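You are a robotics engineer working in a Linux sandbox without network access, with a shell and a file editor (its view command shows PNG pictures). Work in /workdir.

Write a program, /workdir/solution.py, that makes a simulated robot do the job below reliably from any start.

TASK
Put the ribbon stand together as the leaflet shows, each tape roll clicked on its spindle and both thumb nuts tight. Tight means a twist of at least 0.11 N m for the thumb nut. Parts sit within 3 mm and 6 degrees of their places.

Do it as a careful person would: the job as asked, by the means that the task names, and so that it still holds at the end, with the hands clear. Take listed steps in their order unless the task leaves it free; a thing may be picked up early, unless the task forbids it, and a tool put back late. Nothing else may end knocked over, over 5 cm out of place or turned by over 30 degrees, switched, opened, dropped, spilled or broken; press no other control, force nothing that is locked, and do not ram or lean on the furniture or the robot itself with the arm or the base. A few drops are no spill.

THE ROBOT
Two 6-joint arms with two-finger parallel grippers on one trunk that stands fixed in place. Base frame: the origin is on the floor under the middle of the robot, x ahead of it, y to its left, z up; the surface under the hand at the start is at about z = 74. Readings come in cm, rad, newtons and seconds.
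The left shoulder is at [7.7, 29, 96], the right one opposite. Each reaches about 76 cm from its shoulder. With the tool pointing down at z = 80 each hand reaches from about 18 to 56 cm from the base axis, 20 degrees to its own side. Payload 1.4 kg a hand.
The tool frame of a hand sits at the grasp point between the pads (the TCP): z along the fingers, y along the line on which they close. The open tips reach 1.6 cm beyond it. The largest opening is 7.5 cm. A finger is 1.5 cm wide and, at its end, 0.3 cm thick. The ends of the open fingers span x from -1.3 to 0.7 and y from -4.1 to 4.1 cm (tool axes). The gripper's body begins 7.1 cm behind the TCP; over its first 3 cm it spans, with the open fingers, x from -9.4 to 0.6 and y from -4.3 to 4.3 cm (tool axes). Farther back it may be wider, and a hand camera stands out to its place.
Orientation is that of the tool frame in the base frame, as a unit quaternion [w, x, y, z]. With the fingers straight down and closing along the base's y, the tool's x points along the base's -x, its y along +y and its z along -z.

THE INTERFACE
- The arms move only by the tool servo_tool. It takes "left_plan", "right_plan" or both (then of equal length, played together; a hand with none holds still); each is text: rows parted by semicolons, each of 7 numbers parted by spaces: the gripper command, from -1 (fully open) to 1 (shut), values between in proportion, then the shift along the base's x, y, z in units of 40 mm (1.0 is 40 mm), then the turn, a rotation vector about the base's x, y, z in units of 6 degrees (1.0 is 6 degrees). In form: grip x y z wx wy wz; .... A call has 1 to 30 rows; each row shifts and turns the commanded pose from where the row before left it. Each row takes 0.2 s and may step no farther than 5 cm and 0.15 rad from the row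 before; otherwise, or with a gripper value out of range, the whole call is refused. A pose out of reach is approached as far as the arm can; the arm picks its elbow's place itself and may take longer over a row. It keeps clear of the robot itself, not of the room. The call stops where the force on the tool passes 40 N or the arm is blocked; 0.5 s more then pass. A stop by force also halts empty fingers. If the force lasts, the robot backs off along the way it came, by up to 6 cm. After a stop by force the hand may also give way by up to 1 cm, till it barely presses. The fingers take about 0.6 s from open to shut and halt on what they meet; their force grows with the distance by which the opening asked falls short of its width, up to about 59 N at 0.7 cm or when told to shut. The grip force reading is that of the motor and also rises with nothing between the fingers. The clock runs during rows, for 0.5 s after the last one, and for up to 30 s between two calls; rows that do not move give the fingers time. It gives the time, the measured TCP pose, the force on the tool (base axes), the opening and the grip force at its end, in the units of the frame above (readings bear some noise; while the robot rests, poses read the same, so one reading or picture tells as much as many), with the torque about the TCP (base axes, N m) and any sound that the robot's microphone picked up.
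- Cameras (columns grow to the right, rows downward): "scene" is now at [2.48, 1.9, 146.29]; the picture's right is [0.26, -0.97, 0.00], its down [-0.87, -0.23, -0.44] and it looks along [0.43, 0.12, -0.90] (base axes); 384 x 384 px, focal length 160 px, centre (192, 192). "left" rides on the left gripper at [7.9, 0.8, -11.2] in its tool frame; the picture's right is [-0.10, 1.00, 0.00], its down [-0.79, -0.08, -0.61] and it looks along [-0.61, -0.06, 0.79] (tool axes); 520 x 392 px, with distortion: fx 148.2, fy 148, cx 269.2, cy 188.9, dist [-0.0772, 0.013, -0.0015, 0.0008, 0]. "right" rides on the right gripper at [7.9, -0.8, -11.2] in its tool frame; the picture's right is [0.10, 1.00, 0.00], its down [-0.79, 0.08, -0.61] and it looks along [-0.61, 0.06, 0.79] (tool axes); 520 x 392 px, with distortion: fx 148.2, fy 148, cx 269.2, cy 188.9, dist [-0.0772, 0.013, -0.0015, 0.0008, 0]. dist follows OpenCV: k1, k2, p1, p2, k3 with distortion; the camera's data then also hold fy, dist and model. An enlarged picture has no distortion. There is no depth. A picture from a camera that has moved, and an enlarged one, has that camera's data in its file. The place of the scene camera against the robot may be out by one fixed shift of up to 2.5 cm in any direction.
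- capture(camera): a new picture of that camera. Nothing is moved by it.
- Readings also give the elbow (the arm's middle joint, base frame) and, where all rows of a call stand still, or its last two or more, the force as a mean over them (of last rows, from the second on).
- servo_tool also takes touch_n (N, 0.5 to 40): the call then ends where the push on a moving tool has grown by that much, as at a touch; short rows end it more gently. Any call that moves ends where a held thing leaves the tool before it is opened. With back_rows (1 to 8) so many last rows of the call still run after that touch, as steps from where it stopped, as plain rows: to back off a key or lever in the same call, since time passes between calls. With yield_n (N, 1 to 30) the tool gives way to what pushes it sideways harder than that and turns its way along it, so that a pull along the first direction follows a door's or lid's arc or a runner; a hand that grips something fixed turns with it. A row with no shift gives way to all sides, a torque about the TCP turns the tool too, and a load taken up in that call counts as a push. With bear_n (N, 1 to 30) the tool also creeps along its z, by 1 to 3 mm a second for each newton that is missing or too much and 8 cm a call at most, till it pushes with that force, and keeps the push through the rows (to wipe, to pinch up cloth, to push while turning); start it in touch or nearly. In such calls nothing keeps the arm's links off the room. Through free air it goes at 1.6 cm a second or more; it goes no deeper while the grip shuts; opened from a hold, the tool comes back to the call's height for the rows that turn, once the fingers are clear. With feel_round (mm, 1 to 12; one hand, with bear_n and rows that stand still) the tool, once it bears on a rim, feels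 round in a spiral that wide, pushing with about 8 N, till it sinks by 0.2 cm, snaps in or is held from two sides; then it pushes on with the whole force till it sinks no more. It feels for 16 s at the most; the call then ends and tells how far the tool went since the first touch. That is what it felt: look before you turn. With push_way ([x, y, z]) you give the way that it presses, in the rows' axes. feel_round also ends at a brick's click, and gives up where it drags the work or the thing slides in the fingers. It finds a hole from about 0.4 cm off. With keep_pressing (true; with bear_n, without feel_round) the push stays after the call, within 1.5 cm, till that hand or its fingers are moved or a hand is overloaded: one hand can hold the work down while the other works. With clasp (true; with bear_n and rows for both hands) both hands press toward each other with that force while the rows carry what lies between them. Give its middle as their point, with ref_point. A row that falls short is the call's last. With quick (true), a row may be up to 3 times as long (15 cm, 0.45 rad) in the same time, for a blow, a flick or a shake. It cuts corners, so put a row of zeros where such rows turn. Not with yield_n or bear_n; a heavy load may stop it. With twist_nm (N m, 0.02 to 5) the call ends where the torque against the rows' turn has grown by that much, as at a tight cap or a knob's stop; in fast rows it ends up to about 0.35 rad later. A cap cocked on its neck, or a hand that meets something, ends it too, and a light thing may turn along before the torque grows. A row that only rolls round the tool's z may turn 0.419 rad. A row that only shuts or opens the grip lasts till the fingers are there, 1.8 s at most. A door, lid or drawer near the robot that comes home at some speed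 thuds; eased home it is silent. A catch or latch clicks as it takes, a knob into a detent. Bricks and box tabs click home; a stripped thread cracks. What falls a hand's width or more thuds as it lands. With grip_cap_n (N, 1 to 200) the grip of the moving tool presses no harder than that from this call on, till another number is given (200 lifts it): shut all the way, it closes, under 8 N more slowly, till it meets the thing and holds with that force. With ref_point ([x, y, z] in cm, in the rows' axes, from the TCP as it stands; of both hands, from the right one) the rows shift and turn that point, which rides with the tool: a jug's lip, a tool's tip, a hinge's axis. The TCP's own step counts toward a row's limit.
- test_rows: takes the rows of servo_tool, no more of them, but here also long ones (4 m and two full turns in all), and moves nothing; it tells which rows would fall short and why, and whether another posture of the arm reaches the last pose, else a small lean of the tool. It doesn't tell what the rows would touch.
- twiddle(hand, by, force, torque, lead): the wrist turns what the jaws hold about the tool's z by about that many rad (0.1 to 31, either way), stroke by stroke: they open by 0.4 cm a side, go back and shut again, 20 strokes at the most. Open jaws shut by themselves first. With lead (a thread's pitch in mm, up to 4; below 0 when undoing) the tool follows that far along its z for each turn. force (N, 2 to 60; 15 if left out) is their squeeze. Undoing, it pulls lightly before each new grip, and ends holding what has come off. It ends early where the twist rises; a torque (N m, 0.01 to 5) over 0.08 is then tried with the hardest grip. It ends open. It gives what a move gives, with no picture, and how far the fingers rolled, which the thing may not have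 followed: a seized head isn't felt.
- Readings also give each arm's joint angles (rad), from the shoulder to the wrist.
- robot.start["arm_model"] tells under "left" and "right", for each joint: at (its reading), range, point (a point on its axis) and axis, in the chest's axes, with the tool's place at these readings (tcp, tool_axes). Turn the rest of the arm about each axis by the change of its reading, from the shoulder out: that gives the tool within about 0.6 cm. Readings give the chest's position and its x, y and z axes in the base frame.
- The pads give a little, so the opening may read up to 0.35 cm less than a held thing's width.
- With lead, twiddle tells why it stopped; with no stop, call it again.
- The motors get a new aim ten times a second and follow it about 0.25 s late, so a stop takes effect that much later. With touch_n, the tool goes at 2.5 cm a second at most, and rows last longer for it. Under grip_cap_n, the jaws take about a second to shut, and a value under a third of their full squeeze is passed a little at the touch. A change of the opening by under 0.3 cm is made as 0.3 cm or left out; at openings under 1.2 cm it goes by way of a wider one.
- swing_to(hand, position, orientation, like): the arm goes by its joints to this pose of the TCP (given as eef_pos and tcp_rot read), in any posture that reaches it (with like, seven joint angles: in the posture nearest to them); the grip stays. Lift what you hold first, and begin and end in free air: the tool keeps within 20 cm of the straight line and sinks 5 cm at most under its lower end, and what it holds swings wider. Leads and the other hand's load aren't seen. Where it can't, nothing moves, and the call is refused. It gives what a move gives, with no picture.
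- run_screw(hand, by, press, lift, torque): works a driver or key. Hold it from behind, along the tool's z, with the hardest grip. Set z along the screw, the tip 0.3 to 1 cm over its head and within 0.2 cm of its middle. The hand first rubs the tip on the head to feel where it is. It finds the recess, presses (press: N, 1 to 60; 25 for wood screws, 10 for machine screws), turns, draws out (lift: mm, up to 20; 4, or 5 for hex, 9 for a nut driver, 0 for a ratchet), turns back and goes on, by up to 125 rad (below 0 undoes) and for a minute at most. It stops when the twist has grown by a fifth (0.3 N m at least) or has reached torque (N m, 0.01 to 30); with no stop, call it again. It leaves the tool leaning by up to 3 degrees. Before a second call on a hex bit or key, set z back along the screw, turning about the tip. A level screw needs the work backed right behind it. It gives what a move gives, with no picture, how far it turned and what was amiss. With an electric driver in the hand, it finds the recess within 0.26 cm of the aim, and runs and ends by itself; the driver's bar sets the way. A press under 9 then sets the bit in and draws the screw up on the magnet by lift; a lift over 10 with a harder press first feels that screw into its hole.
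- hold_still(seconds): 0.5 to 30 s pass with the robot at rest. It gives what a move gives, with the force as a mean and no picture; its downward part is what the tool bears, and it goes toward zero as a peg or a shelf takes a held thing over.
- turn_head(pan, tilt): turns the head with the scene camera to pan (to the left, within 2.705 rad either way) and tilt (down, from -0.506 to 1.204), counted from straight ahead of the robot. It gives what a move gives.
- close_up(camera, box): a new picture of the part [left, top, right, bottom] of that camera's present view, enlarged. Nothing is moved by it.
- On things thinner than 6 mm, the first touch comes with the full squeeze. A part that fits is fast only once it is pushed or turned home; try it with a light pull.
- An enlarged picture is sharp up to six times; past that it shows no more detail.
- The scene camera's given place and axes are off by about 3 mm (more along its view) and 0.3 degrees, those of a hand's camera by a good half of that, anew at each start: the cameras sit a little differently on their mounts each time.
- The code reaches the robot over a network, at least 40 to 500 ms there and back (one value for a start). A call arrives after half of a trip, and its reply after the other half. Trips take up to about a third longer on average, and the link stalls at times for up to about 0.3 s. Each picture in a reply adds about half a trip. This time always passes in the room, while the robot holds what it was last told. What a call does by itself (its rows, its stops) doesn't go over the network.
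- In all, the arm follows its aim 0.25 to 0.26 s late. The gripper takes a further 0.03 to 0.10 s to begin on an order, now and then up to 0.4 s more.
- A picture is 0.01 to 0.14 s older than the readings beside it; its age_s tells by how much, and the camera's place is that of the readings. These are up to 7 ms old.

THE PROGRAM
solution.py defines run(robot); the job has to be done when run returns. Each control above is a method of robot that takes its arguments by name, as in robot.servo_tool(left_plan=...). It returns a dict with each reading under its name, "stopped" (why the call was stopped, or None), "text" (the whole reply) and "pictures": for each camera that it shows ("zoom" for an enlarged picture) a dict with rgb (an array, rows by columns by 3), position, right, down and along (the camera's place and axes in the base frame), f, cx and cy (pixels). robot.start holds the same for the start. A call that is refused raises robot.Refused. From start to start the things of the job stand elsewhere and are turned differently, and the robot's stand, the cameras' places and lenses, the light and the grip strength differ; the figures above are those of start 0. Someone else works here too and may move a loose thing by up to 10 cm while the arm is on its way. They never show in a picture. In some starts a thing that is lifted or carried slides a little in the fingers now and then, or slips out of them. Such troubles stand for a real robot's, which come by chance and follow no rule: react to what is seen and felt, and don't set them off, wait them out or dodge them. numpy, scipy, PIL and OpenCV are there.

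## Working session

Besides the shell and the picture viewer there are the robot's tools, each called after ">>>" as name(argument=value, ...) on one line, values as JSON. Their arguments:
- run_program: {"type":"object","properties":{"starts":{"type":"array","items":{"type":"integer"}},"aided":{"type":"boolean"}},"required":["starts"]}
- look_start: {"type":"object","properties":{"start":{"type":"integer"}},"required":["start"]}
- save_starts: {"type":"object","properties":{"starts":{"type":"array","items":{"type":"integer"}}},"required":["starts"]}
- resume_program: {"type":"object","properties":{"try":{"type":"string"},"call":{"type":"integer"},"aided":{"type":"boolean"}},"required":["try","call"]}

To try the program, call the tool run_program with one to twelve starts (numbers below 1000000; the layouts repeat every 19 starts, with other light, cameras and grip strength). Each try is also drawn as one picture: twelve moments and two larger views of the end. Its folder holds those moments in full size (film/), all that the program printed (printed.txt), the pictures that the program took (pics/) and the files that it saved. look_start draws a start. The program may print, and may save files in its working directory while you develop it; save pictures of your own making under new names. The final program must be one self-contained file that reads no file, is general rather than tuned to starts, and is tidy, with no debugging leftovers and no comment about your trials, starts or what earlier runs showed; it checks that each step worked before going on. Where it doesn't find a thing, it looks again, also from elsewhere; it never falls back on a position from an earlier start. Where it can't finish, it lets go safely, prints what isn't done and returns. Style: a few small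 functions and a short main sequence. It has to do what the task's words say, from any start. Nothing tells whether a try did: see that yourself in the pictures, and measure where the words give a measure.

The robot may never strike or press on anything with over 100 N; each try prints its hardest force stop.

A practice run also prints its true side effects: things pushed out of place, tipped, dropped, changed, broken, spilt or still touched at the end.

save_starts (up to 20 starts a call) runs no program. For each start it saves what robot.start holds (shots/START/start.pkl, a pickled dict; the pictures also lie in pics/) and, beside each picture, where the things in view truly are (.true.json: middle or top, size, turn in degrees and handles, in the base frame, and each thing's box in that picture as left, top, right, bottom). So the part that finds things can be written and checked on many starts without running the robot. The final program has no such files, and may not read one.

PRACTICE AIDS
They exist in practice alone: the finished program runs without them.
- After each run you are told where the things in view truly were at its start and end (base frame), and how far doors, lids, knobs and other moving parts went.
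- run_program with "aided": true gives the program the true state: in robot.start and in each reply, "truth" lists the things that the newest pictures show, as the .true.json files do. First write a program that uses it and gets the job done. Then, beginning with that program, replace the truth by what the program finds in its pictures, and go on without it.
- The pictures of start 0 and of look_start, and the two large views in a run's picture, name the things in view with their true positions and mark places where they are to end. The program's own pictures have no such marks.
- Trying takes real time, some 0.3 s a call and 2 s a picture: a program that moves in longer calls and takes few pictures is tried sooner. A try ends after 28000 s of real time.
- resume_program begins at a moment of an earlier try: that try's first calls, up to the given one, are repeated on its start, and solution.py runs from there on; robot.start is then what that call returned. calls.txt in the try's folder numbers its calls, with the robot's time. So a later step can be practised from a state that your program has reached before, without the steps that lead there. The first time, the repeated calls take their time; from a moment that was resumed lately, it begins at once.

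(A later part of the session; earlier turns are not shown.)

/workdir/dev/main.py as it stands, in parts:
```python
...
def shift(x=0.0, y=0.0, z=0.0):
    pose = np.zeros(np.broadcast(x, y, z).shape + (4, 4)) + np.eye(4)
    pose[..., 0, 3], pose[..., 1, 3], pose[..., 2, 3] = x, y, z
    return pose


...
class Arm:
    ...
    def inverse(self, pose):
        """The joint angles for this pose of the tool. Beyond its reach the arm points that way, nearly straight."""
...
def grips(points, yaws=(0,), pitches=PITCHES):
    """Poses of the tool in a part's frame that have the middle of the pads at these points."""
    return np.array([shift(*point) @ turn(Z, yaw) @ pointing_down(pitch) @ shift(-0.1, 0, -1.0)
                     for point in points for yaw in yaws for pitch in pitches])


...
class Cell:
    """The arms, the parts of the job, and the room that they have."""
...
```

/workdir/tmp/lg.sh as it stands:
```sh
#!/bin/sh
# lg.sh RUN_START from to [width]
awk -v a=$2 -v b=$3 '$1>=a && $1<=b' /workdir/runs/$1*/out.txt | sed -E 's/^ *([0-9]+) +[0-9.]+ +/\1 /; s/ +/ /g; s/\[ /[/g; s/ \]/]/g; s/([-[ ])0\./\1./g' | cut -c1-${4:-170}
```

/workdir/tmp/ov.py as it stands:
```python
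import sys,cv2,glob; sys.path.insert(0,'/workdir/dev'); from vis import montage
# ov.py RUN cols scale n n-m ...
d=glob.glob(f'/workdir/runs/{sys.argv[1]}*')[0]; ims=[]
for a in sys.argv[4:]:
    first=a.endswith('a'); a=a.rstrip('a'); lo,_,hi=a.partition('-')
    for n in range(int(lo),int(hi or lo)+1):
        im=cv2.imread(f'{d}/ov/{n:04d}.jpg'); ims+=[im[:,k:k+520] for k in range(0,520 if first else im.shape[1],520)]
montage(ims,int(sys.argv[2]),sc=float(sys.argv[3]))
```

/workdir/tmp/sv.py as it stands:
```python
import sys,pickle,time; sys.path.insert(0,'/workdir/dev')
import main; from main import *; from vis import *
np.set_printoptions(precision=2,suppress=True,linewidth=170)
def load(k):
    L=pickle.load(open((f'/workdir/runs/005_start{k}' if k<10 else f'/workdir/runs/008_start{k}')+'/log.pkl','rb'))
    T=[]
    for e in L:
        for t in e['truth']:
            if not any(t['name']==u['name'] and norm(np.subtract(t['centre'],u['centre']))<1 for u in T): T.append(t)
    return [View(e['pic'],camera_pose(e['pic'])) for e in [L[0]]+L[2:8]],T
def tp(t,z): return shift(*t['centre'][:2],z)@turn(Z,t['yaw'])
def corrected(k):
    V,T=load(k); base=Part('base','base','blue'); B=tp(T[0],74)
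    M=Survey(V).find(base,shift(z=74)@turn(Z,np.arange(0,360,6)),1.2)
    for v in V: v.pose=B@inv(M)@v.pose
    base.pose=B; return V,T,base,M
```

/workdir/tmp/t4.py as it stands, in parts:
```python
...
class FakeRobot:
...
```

```bash
cd /workdir/tmp; cat > e2.py <<'P'
from t4 import *
cell=Cell(FakeRobot(0)); arm=cell.arms[0]
for r in (64,66,68.3,69.5):
    print(r,[(p,arm.inverse(shift(6+r,30,74)@grips([(0,0,1.3)],pitches=(p,))[0])[2].round(),arm.inverse(shift(6+r,30,79)@grips([(0,0,1.3)],pitches=(p,))[0])[2].round()) for p in (38,45,50,54,58)])
P
python3 e2.py | sed 's/np.float64//g'; sh lg.sh 035_start118 671 690 170 | head -12; sh lg.sh 035_start118 585 600 200; sh lg.sh 035_start198 125 162 200
```

```text
64 [(38, (41.0), (37.0)), (45, (60.0), (58.0)), (50, (69.0), (68.0)), (54, (75.0), (75.0)), (58, (80.0), (80.0))]
66 [(38, (24.0), (24.0)), (45, (47.0), (45.0)), (50, (59.0), (58.0)), (54, (65.0), (65.0)), (58, (71.0), (72.0))]
68.3 [(38, (24.0), (24.0)), (45, (24.0), (24.0)), (50, (42.0), (41.0)), (54, (52.0), (52.0)), (58, (59.0), (60.0))]
69.5 [(38, (24.0), (24.0)), (45, (24.0), (24.0)), (50, (28.0), (25.0)), (54, (43.0), (43.0)), (58, (52.0), (53.0))]
671 fit#126 base .78 d [-.08 -.02 .16 .06 .66 -.06] | true [37.2, 12.0, 78.3] y-80 t0 err [.29 .51 .16]
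671 fit#127 green roll .98 d [. .02 .05 -.56 1.99 -.09] | true [38.1, 17.9, 80.2] y-170 t90 err [.17 .61 .16]
671 offset [2] green roll [.06 2.07]
671 ===== 10 install pink spool real 1071
671 route [0] pink spool left spot None [.2 .88 .04] None
671 pick left pink spool 
674 cross [3] left err [-.19 .02 -.27 .2 .39 .11] q [-11. 76. 35. 17. 69. -16.] lead [. . . . . .]
675 fit#128 pink spool .87 d [-.05 .08 .26 .58 -.77 -.02] | true [73.9, 37.3, 75.1] y-79 t0 err [.4 1.32 .29]
679 lower [4] left -.34 err [.12 -.1 .34 .07 .06 .08] F[-5.4 -.6 .8] lead [.1 -.1 .2 .5 .2 .3]
680 fit#129 pink spool .72 d [-.07 -.07 .03 .14 .15 -.01] | true [73.9, 37.3, 75.1] y-79 t0 err [.33 1.24 .32]
682 lower [2] left .01 err [-.07 -.01 -.01 -.06 -.27 -.03] F[-1.8 -.5 .8] lead [.2 -.2 .3 .4 -.5 .2]
683 pick [12] [73.59 38.73 76.28] yaw -16 tilt 54 F[-.2 .5 .6] w 5.58
587 TEXT ['left hand out of reach, approached as far as the arm can: row 1 (row 1: the arm is stretched; short by .8 cm and .0 rad)']
588 lower [4] left 3.27 err [.48 -.42 -4.32 .13 .05 .43] F[-.2 -.6 .4] lead [.5 -.4 -1.3 .4 .2 .4]
589 fit#116 green roll .93 d [.05 -.17 .09 -.06 -.12 -.01] | true [47.8, -18.7, 77.0] y-155 t0 err [.47 .24 .8]
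590 TEXT ['left hand out of reach, approached as far as the arm can: row 1 (row 1: the arm is stretched; short by .8 cm and .0 rad)']
598 lower [9] left 4.01 err [2.01 -2.15 -4.76 .15 -.32 .22] F[4.5 -7.6 -.3] lead [1. -1.1 -1.1 .2 -.2 .7]
598 FAILED the fingers don't get down to the green roll
598 recover 
600 take_stock 
129 lower [9] left .96 err [2.89 .33 -1.02 .41 -3.66 .41] F[-5.4 3.1 -.4] lead [.4 .2 -.4 .4 -.6 .2]
130 fit#21 base .90 d [-.9 .46 -.32 .16 .1 .02] | true [52.8, .1, 78.3] y2 t0 err [.28 1.91 -.33]
139 lower [9] left 2.61 err [1.95 .38 -2.74 -.14 .41 .1] F[-5. 2.8 -.4] lead [.2 .4 -.5 .7 -.2 .8]
139 FAILED the fingers don't get down to the base
139 recover 
141 take_stock 
143 cross [2] left err [.18 .09 -.05 .17 -.54 .07] q [-44. 3. 97. 80. 90. -45.] lead [. . . . . .]
150 take_stock [9] base[53.2 1.1] tray[49.3 -17.] red roll[40.6 42.6] green roll[54.1 26.7] pink spool[66.8 27.1] gold spool[44.9 24.3] purple spool[33.3 32.] teal spool[47.4 34.4] nut 1[31.7 41.5] nu
150 base_site [0] [38. 12.] 4 [] cost 2.1
150 carry_base 
150 pick left base 
152 cross [2] left err [-.32 .13 -.49 .46 1.08 -.06] q [26. 70. 26. 67. 64. -57.] lead [. . . . . .]
153 fit#22 base .89 d [1.59 .13 1.03 -.8 -2.63 -.22] | true [52.9, .1, 78.3] y2 t0 err [1.67 1.23 1.02]
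155 STOPPED servo_tool stopped in row 2 (left hand): the force on the tool passed its limit at 40 N (the readings are from after the stop); the commanded pose is now the mea
155 TEXT ['stopped in row 2 (left hand): the force on the tool passed its limit at 40 N (the readings are from after the stop); the commanded pose is now the measured one']
155 lower [2] left 2.46 err [1.42 -.27 -.6 -.87 -4.28 .58] F[3.6 -1.6 2.1] lead [. . . . . .]
156 fit#23 base .46 d [.23 .35 .06 -.2 -.44 1.85] | true [52.9, .1, 78.3] y2 t0 err [1.86 1.59 1.07]
161 lower [5] left 2.55 err [-.26 .68 -2.57 1.56 2.13 .07] F[-3.7 .8 .] lead [-.3 .4 -.3 .9 1.1 .4]
161 FAILED the fingers don't get down to the base
161 recover 
```

```bash
cd /workdir/tmp; sh lg.sh 035_start118 175 232 170 | grep -v "cross\|wiggle" | head -32; echo; sh lg.sh 035_start119 137 175 170 | grep -v "cross\|wiggle" | head -22;  echo; sh lg.sh 035_start201 115 160 170 | grep -v "cross\|wiggle\|take_st" | head -30
```

```text
176 fit#27 tray .76 d [.15 -.19 -.17 .51 .04 .13] 
179 lower [3] left -.04 err [.04 .03 .04 -.02 -.03 -.06] F[-3.5 . .1] lead [-.1 -. -.7 -.3 .7 -.3]
180 fit#28 cheek 2 .81 d [.23 .08 -.05 -.21 .11 -.27] | true [58.8, -10.5, 77.7] y-85 t0 err [.94 .66 -.16]
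184 lower [4] left -.13 err [.03 .08 .13 .25 -.28 .07] F[.3 -.1 .3] lead [.1 .1 -.5 -.5 .4 -.5]
185 pick [14] [60.45 -9.86 78.85] yaw 5 tilt 38 F[.2 -.4 .3] w .93
185 insert right 
191 fit#29 cheek 2 .81 d [-.42 -.06 -. -.31 .27 -.04] | true [35.0, 19.4, 81.5] y-80 t1 err [.06 .58 .3]
191 fit#30 base .80 d [.03 -.04 .3 .66 .68 -.] | true [37.2, 12.0, 78.3] y-80 t0 err [.06 .59 .3]
193 lower [2] left .10 err [.04 .01 -.1 .08 -.28 .14] F[4.3 7.8 -1.3] lead [.4 . .5 .5 -.4 .1]
194 fit#31 cheek 2 .84 d [-.14 -.12 -. -.1 1.16 .05] | true [35.2, 19.4, 80.1] y-80 t1 err [.13 .46 .37]
194 fit#32 base .79 d [.13 -.1 .03 .1 .05 -.07] | true [37.2, 12.0, 78.3] y-80 t0 err [.2 .48 .32]
199 lower [5] left .05 err [.11 .08 -.05 .28 .06 -.25] F[-1.3 -3.1 -.6] lead [.5 .1 .7 .7 -.3 -.1]
202 lower [3] left 1.86 err [-.22 -.28 -1.92 -.7 .34 .04] F[-.7 -2.5 .8] lead [.1 -.3 -.4 -.4 .4 -.1]
205 lower [2] left 1.98 err [-.4 -.55 -1.94 -2.33 1.07 .01] F[-2.8 -4.7 -.5] lead [-.2 -.3 -.3 -.9 .7 .4]
208 lower [2] left 1.99 err [-.03 -.69 -1.99 -2.55 .94 -.08] F[-.2 -3.4 -.8] lead [. -.3 -.3 -.5 .5 .1]
211 fit#33 cheek 2 .81 d [.22 .07 .02 -.08 -1.05 -.09] | true [35.2, 19.0, 81.2] y-80 t1 err [.21 .53 .28]
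211 fit#34 base .81 d [-.01 .03 .3 .73 .6 -.07] | true [37.2, 12.0, 78.3] y-80 t0 err [.18 .52 .3]
214 lower [3] left .07 err [-.12 .12 -.07 .23 -.12 -.08] F[-3.4 -8.2 -.9] lead [-.4 -.1 -.7 -.6 .4 .]
215 fit#35 cheek 2 .88 d [-.29 -.01 -.04 -.25 1.2 .1] | true [35.5, 19.3, 80.1] y-80 t0 err [-.02 .5 .31]
215 fit#36 base .77 d [-.04 .02 -.02 .05 .13 .24] | true [37.2, 12.0, 78.3] y-80 t0 err [.15 .53 .28]
219 lower [4] left -.02 err [-.07 -.01 .02 .03 .23 -.14] F[2.7 8.2 -1.4] lead [-.1 -.2 -.2 -.2 -.2 -.1]
222 lower [3] left 1.75 err [-.08 .03 -1.84 .07 .48 .01] F[.9 .9 .2] lead [-.3 -.2 -.4 -.3 .6 -.1]
225 lower [2] left 1.73 err [-.04 -.09 -1.91 .29 .15 -.18] F[-4.5 -8.7 -.4] lead [-.2 -.3 -.5 -.3 .2 .1]
228 lower [2] left 1.74 err [-.14 -.09 -2.28 .19 .51 -.3] F[-2.6 -4.6 -.8] lead [-.3 -.2 -.9 -.3 .5 -.]
232 fit#37 cheek 2 .82 d [.16 -.04 -.18 -.59 1.98 -.] | true [35.9, 19.2, 81.2] y-80 t1 err [-.02 .6 .15]
232 fit#38 base .81 d [-.09 .09 .33 .72 .74 -.07] | true [37.2, 12.0, 78.3] y-80 t0 err [.06 .62 .33]

139 lower [3] left -.02 err [-.08 -.06 .02 -.11 -.03 -.25] F[1.2 1.1 1.2] lead [-.3 -.1 -.1 -.2 -. -.2]
140 fit#20 cheek 1 .83 d [.09 -.04 -.11 -.06 -.35 -.14] | true [54.3, -24.1, 77.7] y-90 t0 err [-.86 -1.21 -.15]
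142 lower [2] left -.07 err [.05 -.04 .07 .24 -.27 .01] F[.3 -.5 1.4] lead [-.2 -.1 -.1 .3 -.2 -.1]
143 pick [10] [54.38 -25.3 78.89] yaw -0 tilt 19 F[.5 -.2 1.] w .92
143 insert right 
149 fit#21 cheek 1 .83 d [-.12 .05 .17 -.77 .6 .18] | true [44.4, 5.3, 80.7] y-94 t2 err [-.3 -.71 .32]
149 fit#22 base .87 d [-.13 .1 .2 .33 .52 .35] | true [44.4, -5.5, 78.3] y-94 t0 err [-.52 -.72 .2]
151 lower [2] left -.01 err [.03 .07 .01 -.1 -.01 -.24] F[2. 4. -.2] lead [-.2 -.1 -.4 -.4 .7 -.2]
152 fit#23 cheek 1 .82 d [-.04 -. .01 -. .03 -.11] | true [44.6, 5.8, 79.9] y-93 t0 err [-.28 -.9 .31]
152 fit#24 base .82 d [.07 -.18 -.04 .04 .11 -.18] | true [44.4, -5.5, 78.3] y-94 t0 err [-.45 -.91 .16]
155 lower [3] left 1.17 err [-.18 -.08 -1.42 -.46 .43 .09] F[5.3 5.6 -.8] lead [-.2 -.2 -.6 -.7 .8 -.]
159 lower [4] left 1.98 err [-.1 .09 -2.1 -.19 .54 -.1] F[5. 5.4 -1.2] lead [-.2 -.1 -.4 -.5 .6 .]
162 lower [2] left 1.66 err [.07 -. -1.77 -.19 .19 -.21] F[1.7 1.8 -.7] lead [-.1 -.3 -.4 -.9 .8 -.1]
164 lower [1] left 2.07 err [.21 .18 -2.26 -.29 .67 -.12] F[5.4 6. -.7] lead [. -.2 -.5 -.5 .5 -.1]
168 fit#25 cheek 1 .82 d [.02 -.02 -.01 .2 .19 .04] | true [45.0, 5.9, 82.6] y-93 t1 err [-.21 -.93 .2]
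168 fit#26 base .88 d [-.02 -.02 .11 .35 .75 -.01] | true [44.4, -5.5, 78.3] y-94 t0 err [-.46 -.93 .11]
172 lower [4] left .10 err [-.02 -.11 -.1 .03 .1 -.07] F[6.2 5.5 -1.5] lead [.1 -. .2 .3 -.6 .1]
173 fit#27 cheek 1 .85 d [-.02 -.08 -.09 -.12 .22 -.03] | true [44.8, 5.6, 79.8] y-94 t0 err [-.3 -.8 .33]
173 fit#28 base .88 d [-. .07 .04 .03 -.03 .13] | true [44.4, -5.5, 78.3] y-94 t0 err [-.47 -.86 .15]

116 fit#21 tray .78 d [.66 .13 -.2 .45 -.2 .25] 
119 lower [3] left -.01 err [.05 -.04 .01 -.28 -.14 -.21] F[-2.8 -1.1 1.3] lead [.2 -.1 . .1 .3 .2]
120 fit#22 cheek 2 .85 d [.13 -.22 .09 -.49 .06 -.36] | true [46.3, -18.1, 77.7] y-93 t0 err [-.36 -2.04 -.03]
124 lower [4] left .04 err [-.06 -.07 -.04 -.06 .24 -.04] F[3.7 1.8 -.4] lead [.1 -.2 .2 .1 .4 .1]
125 pick [14] [46.65 -20.2 79.12] yaw -6 tilt 30 F[-.2 1.1 .8] w .94
125 insert right 
131 fit#23 cheek 2 .54 d [-.1 .23 -.14 1.49 -.36 -.14] | true [40.6, 14.1, 79.5] y-92 t9 err [.31 -1.61 1.13]
131 fit#24 cheek 2 .91 d [.49 .2 -.2 -.41 -8.07 -.13] | true [40.6, 14.1, 79.5] y-92 t9 err [.64 -1.57 .33]
131 fit#25 base .42 d [-.15 .02 -.48 -.5 .75 -.83] | true [40.2, 6.5, 78.3] y-92 t0 err [.7 -1.47 -.49]
131 fit#26 base .43 d [-.17 .02 -.44 -.73 .87 -.89] | true [40.2, 6.5, 78.3] y-92 t0 err [.69 -1.45 -.44]
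131 FAILED the base is not where it was
131 recover 
131 put_down right 
136 fit#27 cheek 2 .69 d [.38 .04 -.47 3.37 -.32 .34] | true [52.7, .4, 81.6] y-15 t4 err [-1.78 -3.29 -1.97]
136 fit#28 cheek 2 .79 d [.29 -.28 -.07 -.05 .72 .61] | true [52.7, .4, 81.6] y-15 t4 err [-1.84 -3.49 -2.11]
136 fit#29 cheek 2 .78 d [.34 -.05 .44 1.08 .65 .28] | true [52.7, .4, 81.6] y-15 t4 err [-1.79 -3.31 -2.22]
136 fit#30 cheek 2 .75 d [.32 -.12 .27 -3.8 .86 .74] | true [52.7, .4, 81.6] y-15 t4 err [-1.8 -3.2 -2.92]
140 lower [4] left -.29 err [.05 .08 .32 .64 .19 .22] F[5.3 2.3 .] lead [-.2 .1 -.3 -.3 .9 .2]
141 lower [1] left .86 err [-.05 -.03 -.86 -.02 .18 -.05] F[-1.4 . -.4] lead [-.3 .1 -.7 -.4 1.1 .1]
153 route [0] cheek 2 right spot None [.74 .55 .35] None
153 pick right cheek 2 
155 fit#31 cheek 2 .76 d [-.15 .03 .12 -.62 -.07 .23] | true [50.5, -.8, 77.1] y-16 t0 err [.25 -1.88 .17]
159 lower [4] left -.12 err [.09 -.11 .12 .06 -.17 -.17] F[. -.8 .7] lead [-.2 -.5 -.2 -.4 .7 -.1]
160 fit#32 cheek 2 .83 d [-. -.06 -.02 .11 -.04 .05] | true [50.5, -.8, 77.1] y-16 t0 err [.24 -1.95 .15]
```

```bash
cd /workdir/tmp; sh lg.sh 035_start201 125 132 200 | grep cross; sh lg.sh 035_start201 160 262 170 | grep -v "take_st\|lower" | head -50; sh lg.sh 035_start119 321 342 170 | grep -v "take_st\|lower"; python3 ov.py 035_start201 3 0.8 24-25 33-34
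```

```text
129 cross [3] right err [.13 .23 1.08 1.4 -.4 -.06] q [54. 66. 40. 59. 116. 54.] lead [. . . . . .]
160 fit#32 cheek 2 .83 d [-. -.06 -.02 .11 -.04 .05] | true [50.5, -.8, 77.1] y-16 t0 err [.24 -1.95 .15]
163 pick [10] [50.94 -1.98 78.39] yaw 72 tilt 30 F[1. .4 .1] w .92
163 insert right 
167 cross [3] right err [.25 .27 1.86 2.08 -1.6 .01] q [54. 68. 37. 61. 115. 55.] lead [. . . . . .]
169 fit#33 cheek 2 .89 d [-.08 -.13 .15 -.25 .45 -.09] | true [40.6, 14.7, 81.5] y-92 t1 err [-.05 -2.46 -1.33]
169 fit#34 base .47 d [-.75 -.74 -.6 -.94 1.13 .58] | true [40.2, 6.5, 78.3] y-92 t0 err [-.2 -2.1 -.6]
172 fit#35 cheek 2 .82 d [.03 .09 .07 .22 -.18 .03] | true [40.0, 14.0, 81.6] y-92 t2 err [.62 -1.32 .43]
172 fit#36 base .16 d [-.04 -.08 -.07 -.06 .05 .39] | true [40.2, 6.5, 78.3] y-92 t0 err [-.24 -2.18 -.67]
172 fit#37 base .41 d [1.22 1.07 .46 .14 -.52 -1.74] | true [40.2, 6.5, 78.3] y-92 t0 err [.98 -1.04 -.14]
172 FAILED the base is not where it was
172 recover 
172 put_down right 
176 cross [3] right err [-.18 -.03 -.8 -.33 .68 -.35] q [26. 50. 70. 43. 64. -54.] lead [. . . . . .]
177 fit#38 cheek 2 .76 d [-.16 -.04 -.2 -.93 .92 1.33] | true [50.2, -2.8, 81.2] y-3 t1 err [.13 -2.07 .07]
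177 fit#39 cheek 2 .83 d [-.18 -.04 .39 -1. .84 1.5] | true [50.2, -2.8, 81.2] y-3 t1 err [.11 -2.07 .05]
177 fit#40 cheek 2 .83 d [-.17 -.04 1.02 -.77 1.02 1.39] | true [50.2, -2.8, 81.2] y-3 t1 err [.12 -2.08 .09]
177 fit#41 cheek 2 .53 d [-.24 -.29 .43 -7.98 .58 2.1] | true [50.2, -2.8, 81.2] y-3 t1 err [.05 -2.07 -1.01]
177 fit#42 cheek 2 .72 d [-.22 -.31 .81 -14.29 1.95 1.58] | true [50.2, -2.8, 81.2] y-3 t1 err [.11 -1.86 -1.18]
177 fit#43 cheek 2 .57 d [-.26 -.79 .99 -14.76 1.34 1.92] | true [50.2, -2.8, 81.2] y-3 t1 err [.05 -2.33 -1.59]
189 cross [3] right err [.2 -.11 -.09 -.03 -.09 -.05] q [-44. 3. 97. 80. 90. -45.] lead [. . . . . .]
196 route [0] cheek 2 right spot None [.67 .55 .34] None
196 pick right cheek 2 
197 cross [1] right err [-.04 .2 -.35 .13 -.13 .76] q [26. 50. 67. 46. 66. -52.] lead [. . . . . .]
198 fit#44 cheek 2 .85 d [-.07 .06 .1 -.76 -.35 .73] | true [50.2, -2.7, 77.1] y-5 t0 err [.2 -1.81 .16]
202 fit#45 cheek 2 .78 d [-.05 -. -.03 .03 .09 -.31] | true [50.2, -2.7, 77.1] y-5 t0 err [.15 -1.81 .14]
205 pick [9] [50.51 -3.72 78.62] yaw 83 tilt 29 F[-.3 .4 .1] w .94
205 insert right 
209 cross [3] right err [.07 .04 .42 1.19 -.67 -.05] q [54. 66. 37. 61. 115. 55.] lead [. . . . . .]
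211 fit#46 cheek 2 .82 d [-.03 -.21 -.25 -.44 .68 -.11] | true [40.7, 14.9, 82.1] y-92 t1 err [.11 -2.48 -.9]
211 fit#47 base .54 d [-.84 -1.31 -.96 -.95 .88 .73] | true [40.2, 6.5, 78.3] y-92 t0 err [-.31 -2.67 -.96]
219 fit#48 cheek 2 .83 d [-.04 -.03 .13 .11 1.32 -.02] | true [39.2, 12.8, 79.4] y-91 t1 err [.83 -1.45 .26]
219 fit#49 base .16 d [.13 .3 .24 .05 -.1 -1.53] | true [40.2, 6.5, 78.3] y-92 t0 err [-.18 -2.37 -.72]
219 fit#50 base .33 d [2.52 -.01 .24 .08 -.14 -1.79] | true [40.2, 6.5, 78.3] y-92 t0 err [2.2 -2.69 -.72]
219 FAILED the base is not where it was
219 recover 
219 put_down right 
221 cross [1] right err [-.12 -.39 -.9 -.48 .63 .17] q [8. 60. 50. 46. 112. 42.] lead [. . . . . .]
222 fit#51 cheek 2 .87 d [.15 -.06 . .19 -.13 .22] | true [62.8, -22.9, 81.5] y-127 t2 err [-.54 -2.85 .05]
233 cross [2] right err [-.12 .11 -.55 .45 .02 .19] q [-44. 3. 95. 81. 90. -44.] lead [. . . . . .]
240 route [0] cheek 2 right spot None [.55 .55 .24] None
240 pick right cheek 2 
242 cross [2] right err [-.11 -.02 -.08 -.03 .32 -.4] q [9. 55. 60. 36. 117. 41.] lead [. . . . . .]
243 fit#52 cheek 2 .74 d [-.07 .06 .15 .07 .26 .25] | true [62.8, -23.4, 77.1] y-126 t0 err [-.77 -2.49 .21]
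247 fit#53 cheek 2 .84 d [-.02 . -.02 .27 .51 .16] | true [62.8, -23.4, 77.1] y-126 t0 err [-.78 -2.5 .2]
250 pick [10] [62.53 -26.25 78.54] yaw -38 tilt 38 F[-3.4 -1. .8] w .94
250 insert right 
254 cross [3] right err [-.15 -.22 -.46 -.19 .6 -.2] q [57. 58. 55. 46. 123. 55.] lead [. . . . . .]
256 fit#54 cheek 2 .85 d [.24 -.02 .02 -.18 -.86 -.3] | true [40.5, 14.3, 82.1] y-92 t2 err [.78 -1.41 .21]
256 fit#55 base .78 d [-.21 .13 .21 .93 .56 .38] | true [40.2, 6.5, 78.3] y-92 t0 err [.29 -1.37 .21]
260 fit#56 cheek 2 .80 d [. -.01 -.04 -.09 .27 .06] | true [39.6, 14.1, 79.8] y-92 t0 err [.9 -1.43 .28]
321 fit#58 base .85 d [. -.07 .14 .3 .56 -.21] | true [44.4, -5.5, 78.3] y-94 t0 err [-.52 -.96 .14]
321 fit#59 cheek 1 .85 d [.08 .06 .05 .05 -.06 .14] | true [44.7, 5.7, 78.1] y-94 t0 err [-.15 -.92 .29]
321 offset [2] cheek 1 [.11 .16]
321 ===== 5 install cheek 2 real 488
321 route [0] cheek 2 right spot None [.87 .54 .47] None
321 pick right cheek 2 
324 cross [3] right err [-.13 -.05 -.23 -.22 .14 -.25] q [1. 55. 55. 61. 90. 1.] lead [. . . . . .]
326 fit#60 tray .83 d [.06 -.47 -.15 -. .48 .26] 
331 fit#61 cheek 2 .84 d [.01 .12 .01 -.24 -.11 -.16] | true [54.3, -28.3, 77.7] y-90 t0 err [-.96 -1.3 -.15]
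334 pick [13] [54.36 -29.54 78.93] yaw -1 tilt 10 F[-2.4 -.7 .7] w .92
334 insert right 
338 cross [3] right err [1.18 .79 .8 2.48 -2.84 -.07] q [38. 61. 47. 68. 97. 42.] lead [. . . . . .]
340 fit#62 cheek 2 .90 d [-.25 -.19 -.58 -.57 1.57 .04] | true [44.8, 2.4, 83.1] y-94 t1 err [-2.17 -2.18 -2.56]
340 fit#63 base .35 d [-1.76 -1.56 -1.11 -.55 1.18 2.58] | true [44.4, -5.5, 78.3] y-94 t0 err [-2.24 -2.39 -1.11]
340 fit#64 base .37 d [-2.2 -1.71 -1.15 -.2 .69 .1] | true [44.4, -5.5, 78.3] y-94 t0 err [-2.72 -2.57 -1.15]
340 FAILED the base is not where it was
340 recover 
340 put_down right 
342 cross [1] right err [-.03 -.11 -.18 -.1 -.4 .41] q [29. 5. 135. 36. 79. -64.] lead [. . . . . .]
```

View /workdir/tmp/a.png

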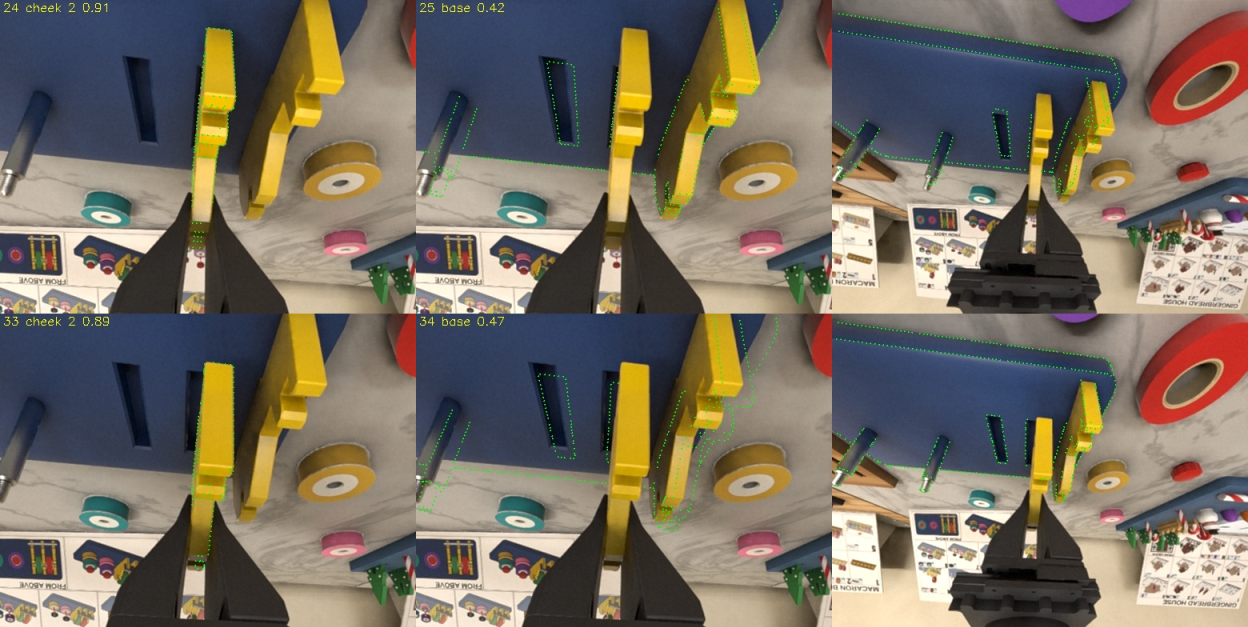

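```bash
cd /workdir && wc -l dev/src/*.py && cat dev/build.sh && cat dev/src/1_geometry.py dev/src/2_vision.py
```

```text
  203 dev/src/1_geometry.py
  124 dev/src/2_vision.py
  177 dev/src/3_robot.py
  109 dev/src/4_survey.py
  148 dev/src/5_plan.py
  148 dev/src/6_cell.py
  319 dev/src/7_skills.py
   71 dev/src/8_main.py
 1299 total
#!/bin/sh
# build.sh [steps [resume.pkl]] -> dev/main.py, and solution.py with debug hooks
cd /workdir; cat dev/src/*.py > dev/main.py
{ cat dev/main.py dev/debug.py; echo "STEPS=${1:-0}; RESUME='${2:+/workdir/runs/$2}'"; } > solution.py
"""Puts the ribbon stand together as its leaflet shows. Lengths are in cm, angles in degrees, poses are 4 x 4."""
from collections import namedtuple
from functools import reduce

import cv2
import numpy as np
from numpy.linalg import inv, norm
from scipy.optimize import least_squares
from scipy.spatial import cKDTree
from scipy.spatial.transform import Rotation

X, Y, Z = 0, 1, 2
TABLE = 74.0


class Failed(Exception):
    """A step did not work."""


# ---------------------------------------------------------------- poses

def shift(x=0.0, y=0.0, z=0.0):
    pose = np.zeros(np.broadcast(x, y, z).shape + (4, 4)) + np.eye(4)
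    pose[..., 0, 3], pose[..., 1, 3], pose[..., 2, 3] = x, y, z
    return pose


def turn(axis, angle):
    pose, angle, i, j = shift(np.zeros(np.shape(angle))), np.radians(angle), (axis + 1) % 3, (axis + 2) % 3
    pose[..., i, i] = pose[..., j, j] = np.cos(angle)
    pose[..., j, i], pose[..., i, j] = np.sin(angle), -np.sin(angle)
    return pose


def screw(step):
    """The pose for a shift and a rotation vector."""
    pose = shift(*step[:3])
    pose[:3, :3] = Rotation.from_rotvec(step[3:], degrees=True).as_matrix()
    return pose


def between(a, b):
    """The shift and the rotation vector that lead from pose a to pose b."""
    return np.r_[(b - a)[:3, 3], Rotation.from_matrix(b[:3, :3] @ a[:3, :3].T).as_rotvec(degrees=True)]


def stepped(pose, step):
    """The pose after a shift and a turn about its own origin."""
    return shift(*pose[:3, 3]) @ screw(step) @ shift(*-pose[:3, 3]) @ pose


def moved(pose, points):
    return points @ np.swapaxes(pose[..., :3, :3], -1, -2) + pose[..., None, :3, 3]


def thinned(points, spacing):
    return points[np.unique(points // spacing, axis=0, return_index=True)[1]]


def levelled(pose, measured):
    """The pose, only shifted sideways and turned about the upright to match a measured one."""
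    return stepped(pose, between(pose, measured) * (1, 1, 0, 0, 0, 1))


def heading(pose):
    return np.degrees(np.arctan2(pose[..., 1, 0], pose[..., 0, 0]))


def pointing_down(pitch=0.0):
    """A tool whose fingers point down and, by the pitch, toward +x. Its camera is on the -x side."""
    return turn(Y, 180 - np.asarray(pitch))


# ---------------------------------------------------------------- shapes

class Prism:
    """A counterclockwise outline drawn out along z. With no height it is a mere line on an upward face."""

    def __init__(self, outline, low, high, frame=np.eye(4)):
        self.outline, self.low, self.high, self.frame = np.array(outline, float), low, high, frame
        corners = np.c_[self.outline, np.zeros(len(outline))]
        sides = np.roll(corners, -1, 0) - corners
        up = np.array([0, 0, 1.0])
        normals = np.cross(sides, up) / norm(sides, axis=1)[:, None]
        edges = []
        for corner, side, normal, before in zip(corners, sides, normals, np.roll(normals, 1, 0)):
            lines = [(corner + high * up, side, up, normal if high > low else up)]
            if high > low:
                lines += [(corner + low * up, side, -up, normal), (corner + low * up, (high - low) * up, before, normal)]
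            for start, way, one, other in lines:
                count = int(norm(way) / 0.25) + 1
                edges += [(start + way * (k + 0.5) / count, way / norm(way), one, other) for k in range(count)]
        self.edges = moved_edges(frame, np.array(edges))

    def cloud(self):
        points, middle = self.edges[:, 0], self.edges[:, 0].mean(0)
        inward = (middle - points) @ self.frame[:3, :2] @ self.frame[:3, :2].T
        return np.vstack([points + share * inward for share in np.arange(0, 1, 0.2)])

    def hides(self, eye, points):
        """Which of the points this prism hides from the eye."""
        eye, points = moved(inv(self.frame), eye[None]), moved(inv(self.frame), points)
        rays = points - eye
        ends = np.clip(np.sort((np.array([self.low, self.high]) - eye[0, 2]) / (rays[:, 2:] + 1e-9)), 0, 1)
        corner = self.outline - eye[0, :2]
        side = np.roll(corner, -1, 0) - corner
        across = rays[:, :1] * side[:, 1] - rays[:, 1:2] * side[:, 0] + 1e-12
        on_ray = (corner[:, 0] * side[:, 1] - corner[:, 1] * side[:, 0]) / across
        on_side = (corner[:, 0] * rays[:, 1:2] - corner[:, 1] * rays[:, :1]) / across
        beyond = (on_side >= 0) & (on_side < 1) & (on_ray > ends[:, :1])
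        return (ends[:, 0] < ends[:, 1]) & ((beyond.sum(1) % 2 == 1) | (beyond & (on_ray < ends[:, 1:])).any(1))


def moved_edges(pose, edges):
    """An edge sample holds a point, the edge's direction and the normals of the two faces that meet there."""
    edges = edges @ pose[:3, :3].T
    edges[:, 0] += pose[:3, 3]
    return edges


def circle(radius, count=48):
    angles = np.linspace(0, 2 * np.pi, count, endpoint=False)
    return np.c_[np.cos(angles), np.sin(angles)] * np.reshape(radius, (-1, 1))


def rectangle(x, y):
    return np.array([(x, y), (-x, y), (-x, -y), (x, -y)])


def rounded(x, y, radius):
    arc = circle(radius, 24)
    return np.vstack([np.roll(arc, -6 * k, 0)[:7] + corner for k, corner in enumerate(rectangle(x - radius, y - radius))])


def rings(height, *radii, frame=np.eye(4)):
    return [Prism(circle(radius), height, height, frame) for radius in radii]


def spindle_shape(z):
    return [Prism(circle(r), z + low, z + high) for r, low, high in
            ((0.275, -0.5, 0), (1.6, 0, 0.25), (1.25, 0.25, 2.2), (0.275, 2.3, 2.8))]


UPRIGHT = turn(X, 90)
SLOTS, POSTS, ROW = (-11.2, -7.6, -4.0), (1.8, 9.3), 0.5
PLATE, POST_TOP, TRAY_TOP = 2.2, 8.6, 1.8
CHEEK = [(-3, -1.2), (3, -1.2), (3, 0), (4.7, 0), (4.3, 3.2), (2.7, 5.1), (1.85, 5.1), (1.65, 4.9), (1.65, 3.65), (0.95, 3.65),
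         (0.95, 4.9), (0.75, 5.1), (-0.15, 5.1), (-2.3, 2.7), (-4.2, 2.7), (-4.6, 4.3), (-5.0, 4.3), (-5.2, 4.1), (-5.2, 3.3),
         (-6.0, 3.3), (-6.0, 4.1), (-6.2, 4.3), (-6.5, 4.3), (-6.5, 0), (-3, 0)]
BAR_NOTCH = [(-0.78, 0), (-0.58, 0.2), (-0.58, 1.05), (0.58, 1.05), (0.58, 0.2), (0.78, 0)]
BAR = [(-4.9, 0), *((x + u, v) for x in (-3.6, 0, 3.6) for u, v in BAR_NOTCH), (4.9, 0), (4.9, 2.6), (-4.9, 2.6)]
ROLL = [Prism(circle(2.9), 0, 1.9), *rings(1.9, 1.47), *rings(0, 1.47, frame=turn(X, 180))]
SHAPES = {
    "base": [Prism(rounded(13.46, 6.46, 1.2), 0.2, PLATE),
             *(Prism(rectangle(0.67, 3.17) + (x, ROW), PLATE, PLATE) for x in SLOTS),
             *(Prism(circle(r) + (x, ROW), low, high) for x in POSTS for r, low, high in ((0.5, PLATE, 7.3), (0.3, 7.4, POST_TOP)))],
    "tray": [Prism(rounded(7.8, 14.8, 1.0), 0, TRAY_TOP)],
    "cheek": [Prism(CHEEK, -0.5, 0.5, UPRIGHT)],
    "bar": [Prism(BAR, -0.293, 0.293, UPRIGHT), Prism(rectangle(4.9, 0.32), 2.6, 3)],
    "spindle": spindle_shape(0),
    "roll": ROLL,
    "reel": ROLL + spindle_shape(-0.25),
    "spool": [Prism(circle(2.9), 0, 0.12), Prism(circle(2.76), 0.12, 2.08), Prism(circle(2.9), 2.08, 2.2),
              *rings(2.2, 1.71), *rings(2.05, 0.57)],
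    "ring": [Prism(circle(2.0), 0, 0.8), *rings(0.8, 0.62), *rings(0, 0.62, frame=turn(X, 180))],
    "nut": [Prism(circle(np.tile([1.52, 1.45, 1.42, 1.45], 12)), 0.42, 1.6), Prism(circle(1.16), 0, 0.42)],
}
ROBOT_PLATE = Prism(rectangle(6, 60) + (10, 0), 79.3, 85.3)
CLOUDS = {kind: thinned(np.vstack([prism.cloud() for prism in prisms]), 0.35) for kind, prisms in SHAPES.items()}


class Part:
    """A thing of the job. The parts that ride on it move with it."""

    def __init__(self, name, kind, colour):
        self.name, self.kind, self.colour = name, kind, colour
        self.pose, self.found, self.host, self.riders = np.eye(4), False, None, []

    def move_to(self, pose):
        for rider in self.riders:
            rider.move_to(pose @ inv(self.pose) @ rider.pose)
        self.pose = pose

    def ride_on(self, host):
        if self.host:
            self.host.riders.remove(self)
        if host:
            host.riders.append(self)
        self.host = host

    def edges(self):
        """Its own and its riders' edge samples, in its own frame."""
        return np.vstack([prism.edges for prism in SHAPES[self.kind]] +
                         [moved_edges(inv(self.pose) @ rider.pose, rider.edges()) for rider in self.riders])

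    def cloud(self):
        """Points all over it and its riders, in its own frame."""
        return np.vstack([CLOUDS[self.kind]] + [moved(inv(self.pose) @ rider.pose, rider.cloud()) for rider in self.riders])

    def solids(self, pose):
        """Its own and its riders' solid prisms with their poses, if it stood at this pose."""
        return [(prism, pose) for prism in SHAPES[self.kind] if prism.high > prism.low] + \
               [solid for rider in self.riders for solid in rider.solids(pose @ inv(self.pose) @ rider.pose)]

# ---------------------------------------------------------------- measuring in pictures

def camera_pose(picture):
    pose = shift(*picture["position"])
    pose[:3, :3] = Rotation.from_matrix(np.c_[picture["right"], picture["down"], picture["along"]]).as_matrix()
    return pose


def sample(image, pixels):
    u, v = np.moveaxis(np.float32(pixels - 0.5), -1, 0)
    return cv2.remap(image, u, v, cv2.INTER_LINEAR)


class View:
    """An undistorted picture, the pose of its camera, what of the robot is before it, and the direction of the edges in it."""

    def __init__(self, picture, pose, fingers=()):
        self.rgb, self.pose, self.blinds = np.float32(picture["rgb"]), pose, [(ROBOT_PLATE, shift(0.5)), *fingers]
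        self.focal, self.centre = picture["f"], np.array([picture["cx"], picture["cy"]])
        tones = cv2.GaussianBlur(np.sqrt(self.rgb + 8), (0, 0), 1.0)
        tones += tones - tones.mean(2, keepdims=True)
        du, dv = cv2.Sobel(tones, -1, 1, 0), cv2.Sobel(tones, -1, 0, 1)
        uu, vv, uv = (du * du).sum(2), (dv * dv).sum(2), (du * dv).sum(2)
        self.grain = np.dstack([uu - vv, 2 * uv]) / (uu + vv + 6 * np.median(uu + vv) + 0.3)[..., None]

    def pixels(self, points, pose=np.eye(4)):
        local = moved(inv(self.pose) @ pose, points)
        return self.centre + self.focal * local[..., :2] / np.maximum(local[..., 2:], 0.1)

    def shows(self, pixels, border=4):
        return ((pixels > border) & (pixels < np.array(self.rgb.shape[1::-1]) - border)).all(-1)

    def visible(self, edges, pose, solids):
        """An even choice of the edge samples that show in this picture if their part stands at this pose."""
        points, _, one, other = np.swapaxes(moved_edges(pose, edges), 0, 1)
        eye, pixels, bend = self.pose[:3, 3], self.pixels(points), (one * other).sum(1)
        front = [((eye - points) * normal).sum(1) > 0 for normal in (one, other)]
        keep = np.flatnonzero(self.shows(pixels) & ((front[0] ^ front[1]) | front[0] & ((bend < 0.8) | (bend > 0.9999))))
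        keep = keep[np.unique(pixels[keep] // 5 @ (1, 1000), return_index=True)[1]]
        for prism, place in solids + self.blinds:
            lifted = points[keep] + 0.04 * (one + other)[keep]
            keep = keep[~prism.hides(inv(place)[:3] @ self.pose[:, 3], moved(inv(place), lifted))]
        return edges[keep]

    def traces(self, edges, poses):
        """Where the samples fall at the first pose, their normals, and their shifts toward the other poses."""
        pixels = self.pixels(edges[:, 0], poses)
        ways = self.pixels(edges[:, 0] + 0.01 * edges[:, 1], poses[0]) - pixels[0]
        return pixels[0], ways[:, ::-1] * (1, -1) / (norm(ways, axis=1)[:, None] + 1e-9), pixels[1:] - pixels[0]

    def agreement(self, pixels, normals, blur):
        """How well edges with these normals agree with the picture at these pixels, from -1 to 1."""
        doubled = np.c_[normals[:, 0] ** 2 - normals[:, 1] ** 2, 2 * normals[:, 0] * normals[:, 1]]
        return np.einsum("sni,ni->sn", sample(cv2.GaussianBlur(self.grain, (0, 0), blur), pixels), np.float32(doubled))

    def nearest_edges(self, pixels, normals, reach):
        """How far along each normal the picture's edge lies, and how much to trust it."""
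        steps = np.arange(-reach - 2, reach + 2.1, 0.5)
        lines = pixels + steps[:, None, None] * normals
        colours = sum(sample(self.rgb, lines + side * normals[:, ::-1] * (1, -1)) for side in (-1.5, 0, 1.5))
        slopes = norm(colours[3:] + colours[2:-1] - colours[1:-2] - colours[:-3], axis=2)
        steps, each = steps[1:-2] + 0.25, np.arange(len(pixels))
        peaks = (slopes[1:-1] >= slopes[2:]) & (slopes[1:-1] >= slopes[:-2])
        best = 1 + (peaks * slopes[1:-1] * np.exp(-(steps[1:-1, None] / reach) ** 2)).argmax(0)
        before, peak, after = (slopes[best + k, each] for k in (-1, 0, 1))
        offsets = steps[best] + np.clip(0.25 * (before - after) / np.minimum(before - 2 * peak + after, -1e-6), -0.5, 0.5)
        trust = self.agreement((pixels + offsets[:, None] * normals)[None], normals, 0.7)[0]
        return offsets, np.clip(trust, 0, 1) * peaks[best - 1, each]


def doubt(pose, *sources):
    """The spread of a pose in its own frame. A source is a frame with the spreads along and about its axes."""
    total = np.eye(6) * 1e-6
    for frame, spreads in sources:
        local = inv(pose) @ frame
        steps = np.array([between(np.eye(4), local @ screw(step) @ inv(local)) for step in 0.01 * np.diag(spreads)]) / 0.01
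        total += steps.T @ steps
    return np.linalg.cholesky(total)


def balance(normals):
    """Weights that give a few edges of one direction nearly as much say as many of another."""
    weights = 1 / (((normals @ normals.T) ** 8).sum(1) + 0.05 * len(normals))
    return weights / weights.mean()


def fit(views, part, pose, spread, others=()):
    """Lays the part's edges on those in the pictures. Gives its pose and the share of its edges that were found."""
    edges, random, guess = part.edges(), np.random.default_rng(0), np.zeros(6)

    def visible():
        here = pose @ screw(spread @ guess)
        shown = [(view, view.visible(edges, here, part.solids(here) + list(others))) for view in views]
        return [(view, some) for view, some in shown if len(some) >= 15]

    def traces(shown):
        poses = np.array([pose @ screw(spread @ (guess + step)) for step in 0.01 * np.eye(7, 6, -1)])
        for view, some in shown:
            pixels, normals, shifts = view.traces(some, poses)
            yield view, pixels, normals, shifts / 0.01, (shifts * normals).sum(2).T / 0.01, balance(normals)

    scale, shown = np.inf, visible()
    while shown and scale > 2.5:
        lines = list(traces([(view, some[::len(some) // 300 + 1]) for view, some in shown]))
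        slopes = np.vstack([line[4] * np.sqrt(line[5])[:, None] for line in lines])
        effect = slopes.T @ slopes / len(slopes)
        steps = random.normal(size=(1500, 6)) @ np.linalg.cholesky(1.5 * inv(np.eye(6) + effect / scale ** 2)).T
        steps[0], scale = 0, min(scale, np.sqrt(np.trace(effect))) * 0.42
        scores = sum(view.agreement(pixels + np.tensordot(steps, shifts, 1), normals, np.clip(scale / 2, 1, 12)) @ weights
                     for view, pixels, normals, shifts, _, weights in lines)
        guess += steps[np.argmax(scores / (scores.std() + 1e-9) - 0.08 * ((guess + steps) ** 2).sum(1))]
    shown, found = visible(), 0.0
    for reach in (5, 4, 3, 2, 2) if shown else ():
        lines = [(slopes, weights, *view.nearest_edges(pixels, normals, reach)) for view, pixels, normals, _, slopes, weights in traces(shown)]
        slopes, weights, offsets, trust = (np.concatenate(column) for column in zip(*lines))
        step = np.zeros(6)
        for _ in range(4):
            misses = offsets - slopes @ step
            weighted = slopes.T * weights * trust / (1 + (3 * misses / reach) ** 2) * min(4, 300 / len(trust))
            step = np.linalg.solve(weighted @ slopes + np.eye(6), weighted @ offsets - guess)
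        guess += step
        found = np.average((trust > 0.3) & (abs(misses) < 1.5), weights=weights)
    return pose @ screw(spread @ guess), found
```

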